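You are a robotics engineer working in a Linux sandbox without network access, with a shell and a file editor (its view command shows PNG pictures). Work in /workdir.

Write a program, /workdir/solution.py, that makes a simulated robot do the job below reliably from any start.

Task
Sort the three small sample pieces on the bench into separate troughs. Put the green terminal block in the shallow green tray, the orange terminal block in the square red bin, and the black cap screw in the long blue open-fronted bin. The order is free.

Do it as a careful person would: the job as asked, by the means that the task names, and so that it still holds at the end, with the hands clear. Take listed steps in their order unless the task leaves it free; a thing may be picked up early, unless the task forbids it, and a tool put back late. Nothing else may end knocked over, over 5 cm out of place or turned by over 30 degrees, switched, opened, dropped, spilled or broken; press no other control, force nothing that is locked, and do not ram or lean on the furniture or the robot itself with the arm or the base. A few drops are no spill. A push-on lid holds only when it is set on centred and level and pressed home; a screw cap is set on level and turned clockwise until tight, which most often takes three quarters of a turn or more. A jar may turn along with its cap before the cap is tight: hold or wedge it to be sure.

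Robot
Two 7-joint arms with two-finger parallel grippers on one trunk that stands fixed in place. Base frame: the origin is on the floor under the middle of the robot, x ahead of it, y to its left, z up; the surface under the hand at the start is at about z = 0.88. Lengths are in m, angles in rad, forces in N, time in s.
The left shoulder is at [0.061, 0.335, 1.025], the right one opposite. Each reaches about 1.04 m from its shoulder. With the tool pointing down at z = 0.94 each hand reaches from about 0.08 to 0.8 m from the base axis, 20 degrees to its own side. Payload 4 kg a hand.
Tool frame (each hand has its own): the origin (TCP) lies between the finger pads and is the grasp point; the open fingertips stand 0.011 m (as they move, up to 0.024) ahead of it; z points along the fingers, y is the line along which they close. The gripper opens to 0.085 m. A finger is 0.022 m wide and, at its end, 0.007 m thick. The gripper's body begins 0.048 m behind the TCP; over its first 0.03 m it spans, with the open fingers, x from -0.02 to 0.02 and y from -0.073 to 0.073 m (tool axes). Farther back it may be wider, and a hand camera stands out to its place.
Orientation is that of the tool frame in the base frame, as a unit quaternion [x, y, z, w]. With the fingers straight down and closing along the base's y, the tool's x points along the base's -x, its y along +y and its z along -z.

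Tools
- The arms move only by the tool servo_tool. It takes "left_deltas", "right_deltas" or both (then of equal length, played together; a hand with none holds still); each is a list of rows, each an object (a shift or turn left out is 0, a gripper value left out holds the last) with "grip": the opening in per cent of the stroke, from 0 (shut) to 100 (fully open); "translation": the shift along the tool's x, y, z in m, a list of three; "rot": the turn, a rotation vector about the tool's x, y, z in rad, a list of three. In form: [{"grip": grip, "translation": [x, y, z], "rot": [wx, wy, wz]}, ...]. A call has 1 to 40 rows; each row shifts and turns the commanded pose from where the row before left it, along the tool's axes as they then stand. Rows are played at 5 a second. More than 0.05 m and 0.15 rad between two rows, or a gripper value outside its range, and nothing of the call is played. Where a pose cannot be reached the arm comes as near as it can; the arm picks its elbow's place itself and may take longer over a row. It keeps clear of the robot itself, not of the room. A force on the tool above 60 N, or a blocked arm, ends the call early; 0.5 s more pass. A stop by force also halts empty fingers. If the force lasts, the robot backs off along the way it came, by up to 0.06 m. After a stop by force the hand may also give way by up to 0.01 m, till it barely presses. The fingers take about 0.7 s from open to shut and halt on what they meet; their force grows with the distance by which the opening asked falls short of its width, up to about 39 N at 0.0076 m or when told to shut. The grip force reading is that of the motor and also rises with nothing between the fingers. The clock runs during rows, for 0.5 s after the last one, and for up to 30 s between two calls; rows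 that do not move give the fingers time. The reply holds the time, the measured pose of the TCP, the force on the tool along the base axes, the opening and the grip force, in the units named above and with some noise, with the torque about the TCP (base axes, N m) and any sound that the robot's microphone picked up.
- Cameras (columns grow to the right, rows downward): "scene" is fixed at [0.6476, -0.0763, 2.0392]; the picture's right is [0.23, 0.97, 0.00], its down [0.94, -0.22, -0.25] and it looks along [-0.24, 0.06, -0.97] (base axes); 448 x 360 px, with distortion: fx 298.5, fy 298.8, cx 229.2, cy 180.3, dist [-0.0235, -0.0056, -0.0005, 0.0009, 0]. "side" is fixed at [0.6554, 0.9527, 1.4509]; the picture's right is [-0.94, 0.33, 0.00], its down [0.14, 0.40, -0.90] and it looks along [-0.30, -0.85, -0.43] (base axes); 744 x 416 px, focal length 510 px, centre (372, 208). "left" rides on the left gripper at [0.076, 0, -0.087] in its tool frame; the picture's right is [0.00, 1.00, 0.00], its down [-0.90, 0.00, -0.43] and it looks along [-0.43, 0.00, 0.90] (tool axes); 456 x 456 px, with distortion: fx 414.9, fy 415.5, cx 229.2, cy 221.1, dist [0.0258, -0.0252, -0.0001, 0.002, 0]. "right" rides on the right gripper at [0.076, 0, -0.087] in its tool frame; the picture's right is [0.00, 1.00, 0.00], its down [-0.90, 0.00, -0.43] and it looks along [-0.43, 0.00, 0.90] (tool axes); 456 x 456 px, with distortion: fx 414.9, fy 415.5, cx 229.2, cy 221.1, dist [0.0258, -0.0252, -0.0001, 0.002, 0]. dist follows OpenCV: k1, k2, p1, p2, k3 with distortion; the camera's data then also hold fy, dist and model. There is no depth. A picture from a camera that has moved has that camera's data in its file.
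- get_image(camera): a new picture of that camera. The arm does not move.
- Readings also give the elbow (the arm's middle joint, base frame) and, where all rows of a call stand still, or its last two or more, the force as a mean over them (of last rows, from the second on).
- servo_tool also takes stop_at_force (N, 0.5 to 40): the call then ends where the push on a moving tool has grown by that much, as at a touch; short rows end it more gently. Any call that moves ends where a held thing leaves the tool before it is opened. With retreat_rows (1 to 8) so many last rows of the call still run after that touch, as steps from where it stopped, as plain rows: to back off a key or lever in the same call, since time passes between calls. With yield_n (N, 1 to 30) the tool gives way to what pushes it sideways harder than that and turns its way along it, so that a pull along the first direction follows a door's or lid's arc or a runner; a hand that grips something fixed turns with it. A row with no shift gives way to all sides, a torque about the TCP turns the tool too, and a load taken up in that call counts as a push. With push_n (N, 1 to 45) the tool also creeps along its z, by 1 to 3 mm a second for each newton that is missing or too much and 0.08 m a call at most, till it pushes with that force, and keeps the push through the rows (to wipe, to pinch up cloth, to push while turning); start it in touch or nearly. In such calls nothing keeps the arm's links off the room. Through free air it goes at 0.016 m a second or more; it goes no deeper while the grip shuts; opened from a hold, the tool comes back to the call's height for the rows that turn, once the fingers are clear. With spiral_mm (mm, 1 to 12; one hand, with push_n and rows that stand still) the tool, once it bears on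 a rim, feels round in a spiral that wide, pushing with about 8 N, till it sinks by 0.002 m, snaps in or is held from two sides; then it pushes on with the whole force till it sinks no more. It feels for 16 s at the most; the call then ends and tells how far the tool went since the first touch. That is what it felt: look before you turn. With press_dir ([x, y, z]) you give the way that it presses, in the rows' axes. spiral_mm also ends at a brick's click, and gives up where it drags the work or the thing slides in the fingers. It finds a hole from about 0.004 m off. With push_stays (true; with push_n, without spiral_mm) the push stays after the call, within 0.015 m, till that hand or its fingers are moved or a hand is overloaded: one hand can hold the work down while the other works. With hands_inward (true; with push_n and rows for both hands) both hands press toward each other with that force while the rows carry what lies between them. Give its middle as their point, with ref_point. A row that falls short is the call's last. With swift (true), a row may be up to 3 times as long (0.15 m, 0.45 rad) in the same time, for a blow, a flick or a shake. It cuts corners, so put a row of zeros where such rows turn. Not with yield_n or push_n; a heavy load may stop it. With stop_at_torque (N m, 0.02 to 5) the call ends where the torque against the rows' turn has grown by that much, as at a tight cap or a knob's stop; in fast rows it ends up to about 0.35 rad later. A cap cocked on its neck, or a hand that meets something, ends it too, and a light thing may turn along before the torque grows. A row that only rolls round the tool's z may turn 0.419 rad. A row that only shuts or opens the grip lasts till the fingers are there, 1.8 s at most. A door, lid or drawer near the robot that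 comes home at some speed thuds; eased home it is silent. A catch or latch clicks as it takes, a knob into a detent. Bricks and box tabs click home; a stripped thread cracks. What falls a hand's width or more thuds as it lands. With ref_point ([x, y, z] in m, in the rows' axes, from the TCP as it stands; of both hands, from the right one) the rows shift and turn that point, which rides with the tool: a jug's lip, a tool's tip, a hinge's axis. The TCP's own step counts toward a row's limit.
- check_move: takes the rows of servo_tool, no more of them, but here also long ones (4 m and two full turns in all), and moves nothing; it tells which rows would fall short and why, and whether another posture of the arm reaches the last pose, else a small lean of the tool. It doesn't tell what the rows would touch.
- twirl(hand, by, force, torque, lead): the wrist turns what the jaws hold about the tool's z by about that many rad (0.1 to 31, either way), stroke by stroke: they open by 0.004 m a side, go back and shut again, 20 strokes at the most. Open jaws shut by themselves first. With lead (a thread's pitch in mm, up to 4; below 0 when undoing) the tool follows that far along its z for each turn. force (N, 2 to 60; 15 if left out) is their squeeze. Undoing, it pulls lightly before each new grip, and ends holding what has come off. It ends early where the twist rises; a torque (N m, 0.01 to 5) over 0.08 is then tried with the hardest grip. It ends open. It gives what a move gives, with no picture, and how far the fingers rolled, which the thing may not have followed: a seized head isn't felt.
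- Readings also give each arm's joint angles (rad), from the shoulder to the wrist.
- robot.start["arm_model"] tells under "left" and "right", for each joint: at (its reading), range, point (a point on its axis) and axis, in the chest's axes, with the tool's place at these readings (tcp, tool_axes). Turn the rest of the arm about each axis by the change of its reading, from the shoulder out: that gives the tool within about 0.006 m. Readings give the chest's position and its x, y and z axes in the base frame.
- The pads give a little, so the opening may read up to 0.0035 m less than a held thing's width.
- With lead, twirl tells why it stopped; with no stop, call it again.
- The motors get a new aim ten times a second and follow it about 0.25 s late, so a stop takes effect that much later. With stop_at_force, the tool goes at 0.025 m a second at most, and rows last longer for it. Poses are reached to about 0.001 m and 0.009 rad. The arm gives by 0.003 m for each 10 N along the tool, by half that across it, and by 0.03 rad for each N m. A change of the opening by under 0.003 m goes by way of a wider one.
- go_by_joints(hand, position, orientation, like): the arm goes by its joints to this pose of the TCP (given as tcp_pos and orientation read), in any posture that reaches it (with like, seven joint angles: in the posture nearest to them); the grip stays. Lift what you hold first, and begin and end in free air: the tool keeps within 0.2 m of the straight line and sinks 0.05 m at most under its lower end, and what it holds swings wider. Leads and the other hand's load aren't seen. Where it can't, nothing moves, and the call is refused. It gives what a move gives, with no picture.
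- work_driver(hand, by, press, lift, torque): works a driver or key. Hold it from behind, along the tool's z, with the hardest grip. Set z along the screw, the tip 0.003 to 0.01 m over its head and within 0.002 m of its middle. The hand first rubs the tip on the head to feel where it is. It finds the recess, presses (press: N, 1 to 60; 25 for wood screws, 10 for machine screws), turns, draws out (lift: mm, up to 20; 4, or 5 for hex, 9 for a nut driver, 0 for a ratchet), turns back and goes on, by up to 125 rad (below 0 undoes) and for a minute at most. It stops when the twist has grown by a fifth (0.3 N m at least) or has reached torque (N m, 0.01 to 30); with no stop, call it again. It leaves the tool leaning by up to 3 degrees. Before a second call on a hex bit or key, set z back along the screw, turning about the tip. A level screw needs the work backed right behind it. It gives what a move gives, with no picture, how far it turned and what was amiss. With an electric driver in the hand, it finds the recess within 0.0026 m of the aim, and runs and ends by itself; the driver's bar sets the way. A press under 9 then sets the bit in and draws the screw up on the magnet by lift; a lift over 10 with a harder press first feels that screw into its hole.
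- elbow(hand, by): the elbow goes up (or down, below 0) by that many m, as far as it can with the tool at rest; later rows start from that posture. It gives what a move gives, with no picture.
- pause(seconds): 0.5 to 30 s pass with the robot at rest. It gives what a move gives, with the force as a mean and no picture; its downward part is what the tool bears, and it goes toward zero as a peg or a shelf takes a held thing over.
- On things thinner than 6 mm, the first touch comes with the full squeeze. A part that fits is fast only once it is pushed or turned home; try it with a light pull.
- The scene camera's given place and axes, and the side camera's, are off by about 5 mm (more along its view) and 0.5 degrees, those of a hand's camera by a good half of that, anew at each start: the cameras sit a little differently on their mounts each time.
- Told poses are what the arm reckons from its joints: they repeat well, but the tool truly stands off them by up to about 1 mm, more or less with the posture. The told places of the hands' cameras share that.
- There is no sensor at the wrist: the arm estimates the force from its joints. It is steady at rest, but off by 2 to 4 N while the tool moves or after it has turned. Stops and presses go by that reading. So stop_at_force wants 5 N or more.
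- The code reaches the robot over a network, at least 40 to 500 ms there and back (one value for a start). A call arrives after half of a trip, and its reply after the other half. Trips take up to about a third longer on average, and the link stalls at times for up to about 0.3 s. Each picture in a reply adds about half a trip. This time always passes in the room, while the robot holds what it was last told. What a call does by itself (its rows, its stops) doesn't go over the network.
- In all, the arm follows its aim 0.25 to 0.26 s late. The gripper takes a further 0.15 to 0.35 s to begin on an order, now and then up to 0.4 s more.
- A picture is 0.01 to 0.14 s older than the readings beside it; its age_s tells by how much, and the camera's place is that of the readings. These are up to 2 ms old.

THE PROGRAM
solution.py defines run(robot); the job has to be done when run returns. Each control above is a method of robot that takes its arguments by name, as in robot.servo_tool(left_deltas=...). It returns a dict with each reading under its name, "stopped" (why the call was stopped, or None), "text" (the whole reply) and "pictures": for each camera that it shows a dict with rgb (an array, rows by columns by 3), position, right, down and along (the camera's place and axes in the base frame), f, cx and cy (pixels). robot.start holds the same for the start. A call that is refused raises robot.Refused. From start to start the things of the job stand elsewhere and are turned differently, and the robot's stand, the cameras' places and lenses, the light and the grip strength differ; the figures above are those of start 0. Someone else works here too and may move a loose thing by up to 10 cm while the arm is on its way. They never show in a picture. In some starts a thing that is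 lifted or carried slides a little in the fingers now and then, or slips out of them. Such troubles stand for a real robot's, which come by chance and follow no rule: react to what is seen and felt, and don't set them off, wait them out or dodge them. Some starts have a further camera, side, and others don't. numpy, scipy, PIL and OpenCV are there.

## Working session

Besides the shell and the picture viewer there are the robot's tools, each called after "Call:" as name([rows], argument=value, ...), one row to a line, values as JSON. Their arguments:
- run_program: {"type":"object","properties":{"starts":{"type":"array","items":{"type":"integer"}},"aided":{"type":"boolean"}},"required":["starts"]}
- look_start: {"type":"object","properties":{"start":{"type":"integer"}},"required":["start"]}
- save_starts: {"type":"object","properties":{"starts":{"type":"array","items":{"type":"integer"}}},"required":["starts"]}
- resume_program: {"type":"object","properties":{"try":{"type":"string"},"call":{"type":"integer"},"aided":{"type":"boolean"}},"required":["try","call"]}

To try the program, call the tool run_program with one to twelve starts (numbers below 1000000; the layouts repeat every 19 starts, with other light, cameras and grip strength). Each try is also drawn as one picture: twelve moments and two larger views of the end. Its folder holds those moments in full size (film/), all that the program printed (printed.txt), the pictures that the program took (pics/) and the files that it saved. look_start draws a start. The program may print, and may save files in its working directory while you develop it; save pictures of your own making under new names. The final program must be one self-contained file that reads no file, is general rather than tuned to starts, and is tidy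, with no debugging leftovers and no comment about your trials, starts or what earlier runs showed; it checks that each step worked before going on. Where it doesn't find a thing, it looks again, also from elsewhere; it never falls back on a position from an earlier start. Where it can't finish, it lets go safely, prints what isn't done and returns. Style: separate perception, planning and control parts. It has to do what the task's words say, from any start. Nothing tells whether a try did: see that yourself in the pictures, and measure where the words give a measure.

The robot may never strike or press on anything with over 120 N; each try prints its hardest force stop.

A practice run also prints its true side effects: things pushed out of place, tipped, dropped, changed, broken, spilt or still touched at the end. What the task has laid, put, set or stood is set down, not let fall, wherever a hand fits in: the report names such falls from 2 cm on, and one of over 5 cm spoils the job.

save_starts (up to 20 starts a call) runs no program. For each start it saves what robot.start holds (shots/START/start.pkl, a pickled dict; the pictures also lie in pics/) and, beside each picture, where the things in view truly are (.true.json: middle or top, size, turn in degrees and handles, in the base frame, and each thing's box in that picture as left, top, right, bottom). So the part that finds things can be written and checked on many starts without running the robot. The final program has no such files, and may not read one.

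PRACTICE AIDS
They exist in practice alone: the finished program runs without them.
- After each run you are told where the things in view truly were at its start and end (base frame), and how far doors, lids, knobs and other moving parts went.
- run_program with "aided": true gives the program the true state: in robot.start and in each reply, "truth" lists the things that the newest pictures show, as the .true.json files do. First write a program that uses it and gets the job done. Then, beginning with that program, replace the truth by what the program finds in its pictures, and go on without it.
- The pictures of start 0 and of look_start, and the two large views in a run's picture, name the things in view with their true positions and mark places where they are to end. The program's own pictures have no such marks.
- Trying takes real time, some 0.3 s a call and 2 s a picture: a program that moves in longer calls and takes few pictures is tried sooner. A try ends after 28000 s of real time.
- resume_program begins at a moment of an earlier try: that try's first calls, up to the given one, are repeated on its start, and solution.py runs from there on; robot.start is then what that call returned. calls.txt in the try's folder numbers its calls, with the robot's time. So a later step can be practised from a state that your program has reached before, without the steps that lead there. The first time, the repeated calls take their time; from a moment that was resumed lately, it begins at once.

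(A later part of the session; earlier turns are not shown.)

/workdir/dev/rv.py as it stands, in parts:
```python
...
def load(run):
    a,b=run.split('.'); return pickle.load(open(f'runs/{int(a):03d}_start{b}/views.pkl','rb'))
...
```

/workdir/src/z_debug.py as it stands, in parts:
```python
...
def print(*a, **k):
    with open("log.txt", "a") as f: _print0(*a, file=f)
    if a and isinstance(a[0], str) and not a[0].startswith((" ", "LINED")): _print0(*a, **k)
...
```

```bash
cd /workdir && cmp solution.py final_v2.py && echo same && wc -l solution.py && ls runs | tail -15 && ls runs/029_start2009
```

```text
same
1553 solution.py
028_start314
028_start315
028_start316
028_start317
028_start318
029_start2000
029_start2001
029_start2002
029_start2003
029_start2004
029_start2005
029_start2006
029_start2007
029_start2008
029_start2009
calls.txt
film
film.png
pics
printed.txt
solution.py
```

```bash
cd /workdir && python3 -m py_compile solution.py && grep -n -i -E "truth|open\(|pickle|imwrite|debug|start [0-9]|trial|np\.save|np\.load" solution.py; for d in runs/029_*; do echo "== $d"; cat $d/printed.txt; done
```

```text
== runs/029_start2000
orange terminal block: it left the fingers
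green terminal block: the fingers shut to 0.000 m, which isn't its width
green terminal block is in the green tray
orange terminal block is in the red bin
black cap screw is in the blue bin
== runs/029_start2001
green terminal block is in the green tray
orange terminal block is in the red bin
black cap screw is in the blue bin
== runs/029_start2002
black cap screw: the fingers shut to 0.000 m, which isn't its width
green terminal block is in the green tray
orange terminal block is in the red bin
black cap screw is in the blue bin
== runs/029_start2003
black cap screw: the fingers shut to 0.000 m, which isn't its width
green terminal block is in the green tray
orange terminal block is in the red bin
black cap screw is in the blue bin
== runs/029_start2004
black cap screw: it left the fingers
green terminal block is in the green tray
orange terminal block is in the red bin
black cap screw is in the blue bin
== runs/029_start2005
green terminal block: the fingers shut to 0.000 m, which isn't its width
green terminal block is in the green tray
orange terminal block is in the red bin
black cap screw is in the blue bin
== runs/029_start2006
green terminal block: something was moved or met on the way down
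black cap screw: it left the fingers
green terminal block is in the green tray
orange terminal block is in the red bin
black cap screw is in the blue bin
== runs/029_start2007
green terminal block is in the green tray
orange terminal block is in the red bin
black cap screw is in the blue bin
== runs/029_start2008
black cap screw: it left the fingers
green terminal block is in the green tray
orange terminal block is in the red bin
black cap screw is in the blue bin
== runs/029_start2009
orange terminal block: something was moved or met on the way down
green terminal block is in the green tray
orange terminal block is in the red bin
black cap screw is in the blue bin
```

View /workdir/runs/029_start2009/film.png

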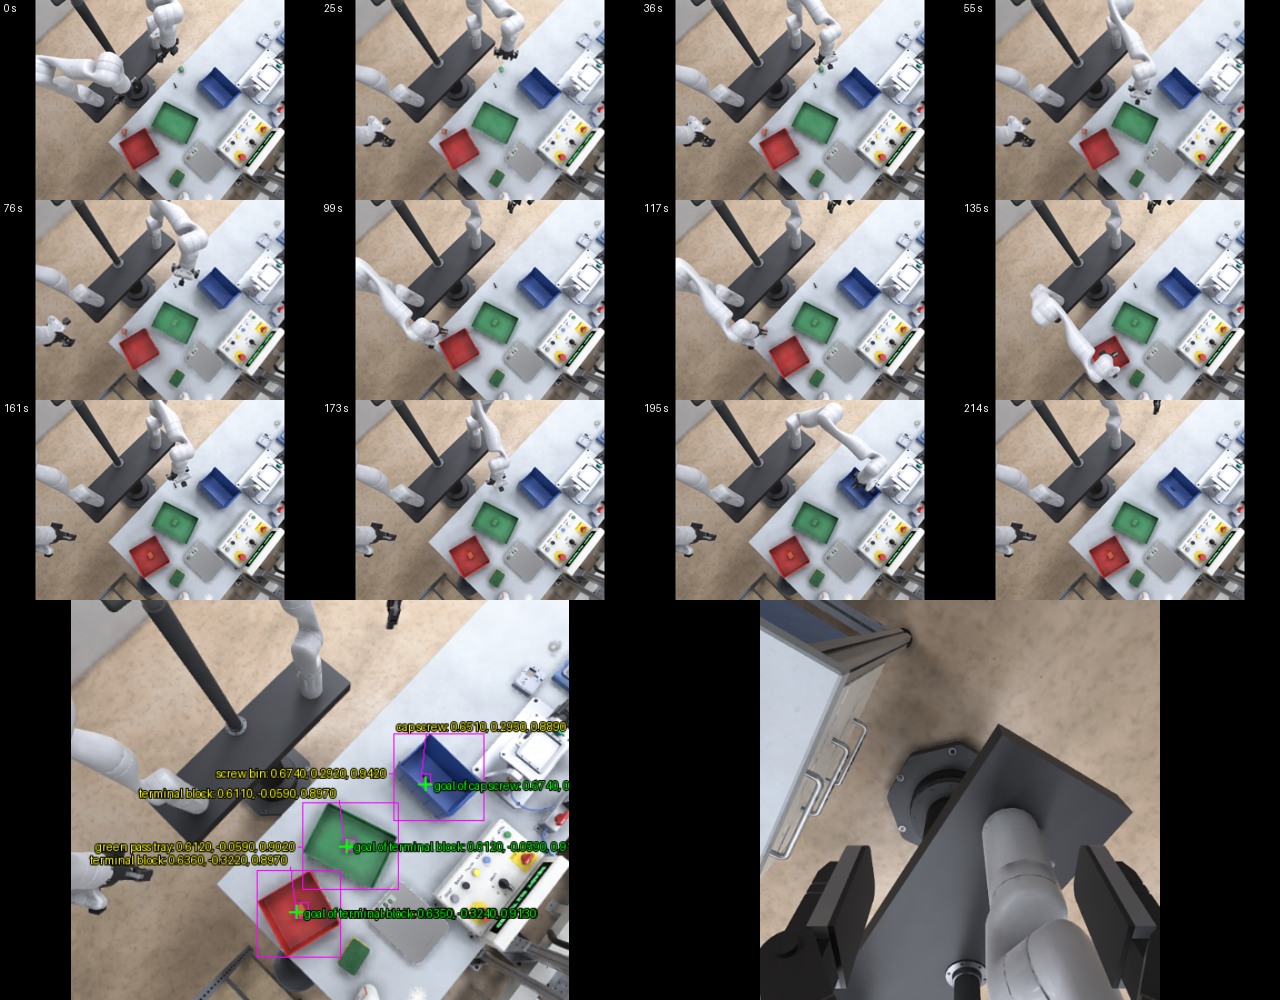

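```bash
cd /workdir && cmp solution.py runs/029_start2009/solution.py && echo "same as tested"
```

```text
same as tested
```

```bash
cd /workdir && cut -c1-230 runs/029_start2009/calls.txt | awk 'NR>=35 && NR<=85'; ls runs/029_start2009/pics | grep png | head -80; ls runs/029_start2009/film
```

```text
35 57.2 s get_image
36 59.5 s servo_tool
37 59.7 s get_image
38 60.0 s get_image
39 62.5 s servo_tool
40 62.6 s get_image
41 64.9 s servo_tool
42 67.5 s servo_tool
43 68.8 s servo_tool
44 70.8 s servo_tool
45 72.2 s servo_tool
46 72.3 s get_image
47 75.5 s servo_tool
48 77.9 s servo_tool
49 80.0 s servo_tool
50 82.5 s servo_tool
51 82.6 s get_image
52 86.1 s servo_tool
53 86.3 s get_image
54 90.1 s servo_tool
55 90.3 s get_image
56 94.0 s servo_tool
57 94.2 s get_image
58 98.0 s servo_tool
59 98.2 s get_image
60 98.9 s get_image
61 100.9 s servo_tool
62 101.0 s get_image
63 101.6 s get_image
64 104.8 s servo_tool
65 105.0 s get_image
66 105.4 s get_image
67 107.4 s servo_tool
68 110.0 s servo_tool
69 110.2 s get_image
70 113.7 s servo_tool
71 113.8 s get_image
72 114.2 s get_image
73 116.1 s servo_tool
74 116.3 s get_image
75 116.7 s get_image
76 119.9 s servo_tool
77 120.0 s get_image
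78 120.5 s get_image
79 123.9 s servo_tool
80 125.8 s servo_tool
81 127.7 s servo_tool
82 130.4 s servo_tool
83 132.9 s servo_tool
84 133.0 s get_image
85 135.0 s servo_tool
000_left.png
000_right.png
000_scene.png
000_side.png
006_scene.png
008_left.png
011_left.png
013_left.png
016_left.png
019_left.png
020_scene.png
022_left.png
023_scene.png
025_left.png
026_scene.png
028_left.png
029_scene.png
031_left.png
032_scene.png
041_left.png
043_left.png
044_scene.png
046_scene.png
053_left.png
060_right.png
062_right.png
065_right.png
067_right.png
070_right.png
071_scene.png
073_right.png
074_scene.png
076_right.png
077_scene.png
080_scene.png
082_right.png
083_scene.png
085_right.png
086_scene.png
088_right.png
089_scene.png
096_right.png
099_right.png
100_scene.png
102_scene.png
109_right.png
115_left.png
116_scene.png
118_left.png
119_scene.png
121_left.png
122_scene.png
124_left.png
125_scene.png
127_left.png
128_scene.png
136_left.png
138_left.png
139_scene.png
141_scene.png
143_scene.png
145_scene.png
152_left.png
155_scene.png
00_0s.png
01_25s.png
02_36s.png
03_55s.png
04_76s.png
05_99s.png
06_117s.png
07_135s.png
08_161s.png
09_173s.png
10_195s.png
11_214s.png
```

```bash
cd /workdir && python3 - <<'E'
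from PIL import Image, ImageDraw
import json
d='runs/029_start2009/pics/'
names=['070_right','073_right','076_right','082_right','071_scene','074_scene','077_scene','080_scene']
W=Image.new('RGB',(456*4,456+360))
for i,n in enumerate(names):
    im=Image.open(d+n+'.png').convert('RGB')
    ImageDraw.Draw(im).text((4,4),n,fill=(255,255,0))
    W.paste(im,((i%4)*456,(i//4)*456))
    try:
        j=json.load(open(d+n+'.json')); print(n,{k:j[k] for k in j if k in('position','along')})
    except Exception as e: print(n,e)
W.save('/tmp/chk2009.png')
E
```

```text
070_right {'position': [0.4411, -0.3931, 1.0972], 'along': [-0.2482, 0.3579, -0.9002]}
073_right {'position': [0.4314, -0.3986, 1.1001], 'along': [-0.1614, 0.4182, -0.8939]}
076_right {'position': [0.4318, -0.398, 1.0536], 'along': [-0.1624, 0.4181, -0.8938]}
082_right {'position': [0.4434, -0.3962, 1.0973], 'along': [-0.2437, 0.3592, -0.9009]}
071_scene {'position': [0.6076, -0.1544, 2.0258], 'along': [-0.1323, 0.1439, -0.9807]}
074_scene {'position': [0.6076, -0.1544, 2.0258], 'along': [-0.1323, 0.1439, -0.9807]}
077_scene {'position': [0.6076, -0.1544, 2.0258], 'along': [-0.1323, 0.1439, -0.9807]}
080_scene {'position': [0.6076, -0.1544, 2.0258], 'along': [-0.1323, 0.1439, -0.9807]}
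```

View /tmp/chk2009.png

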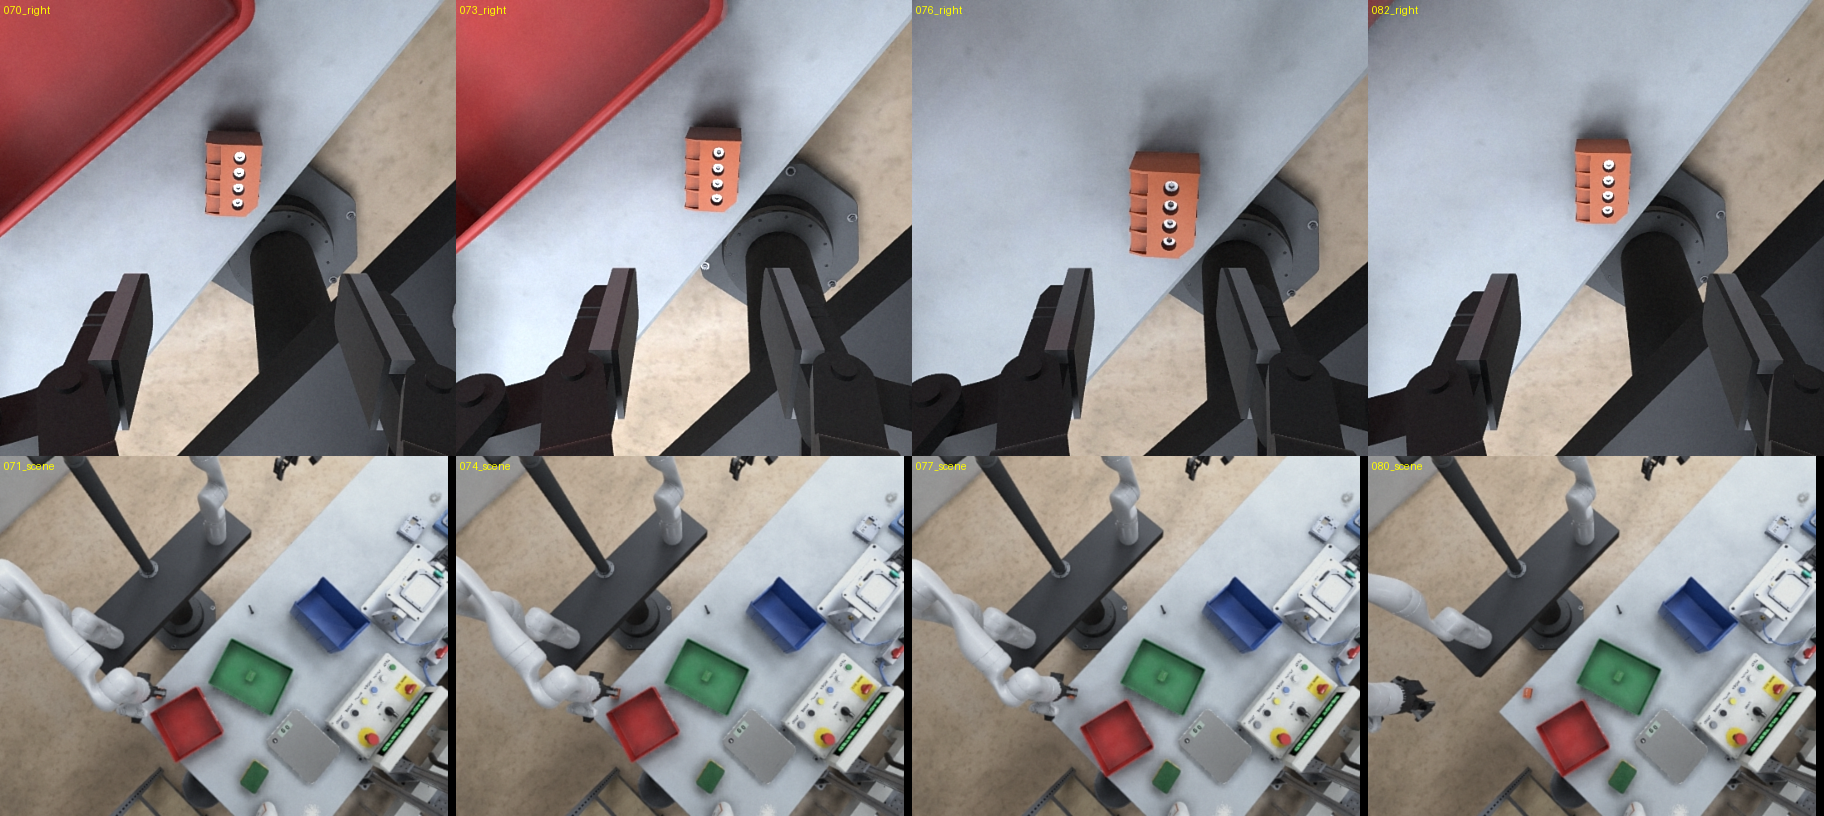

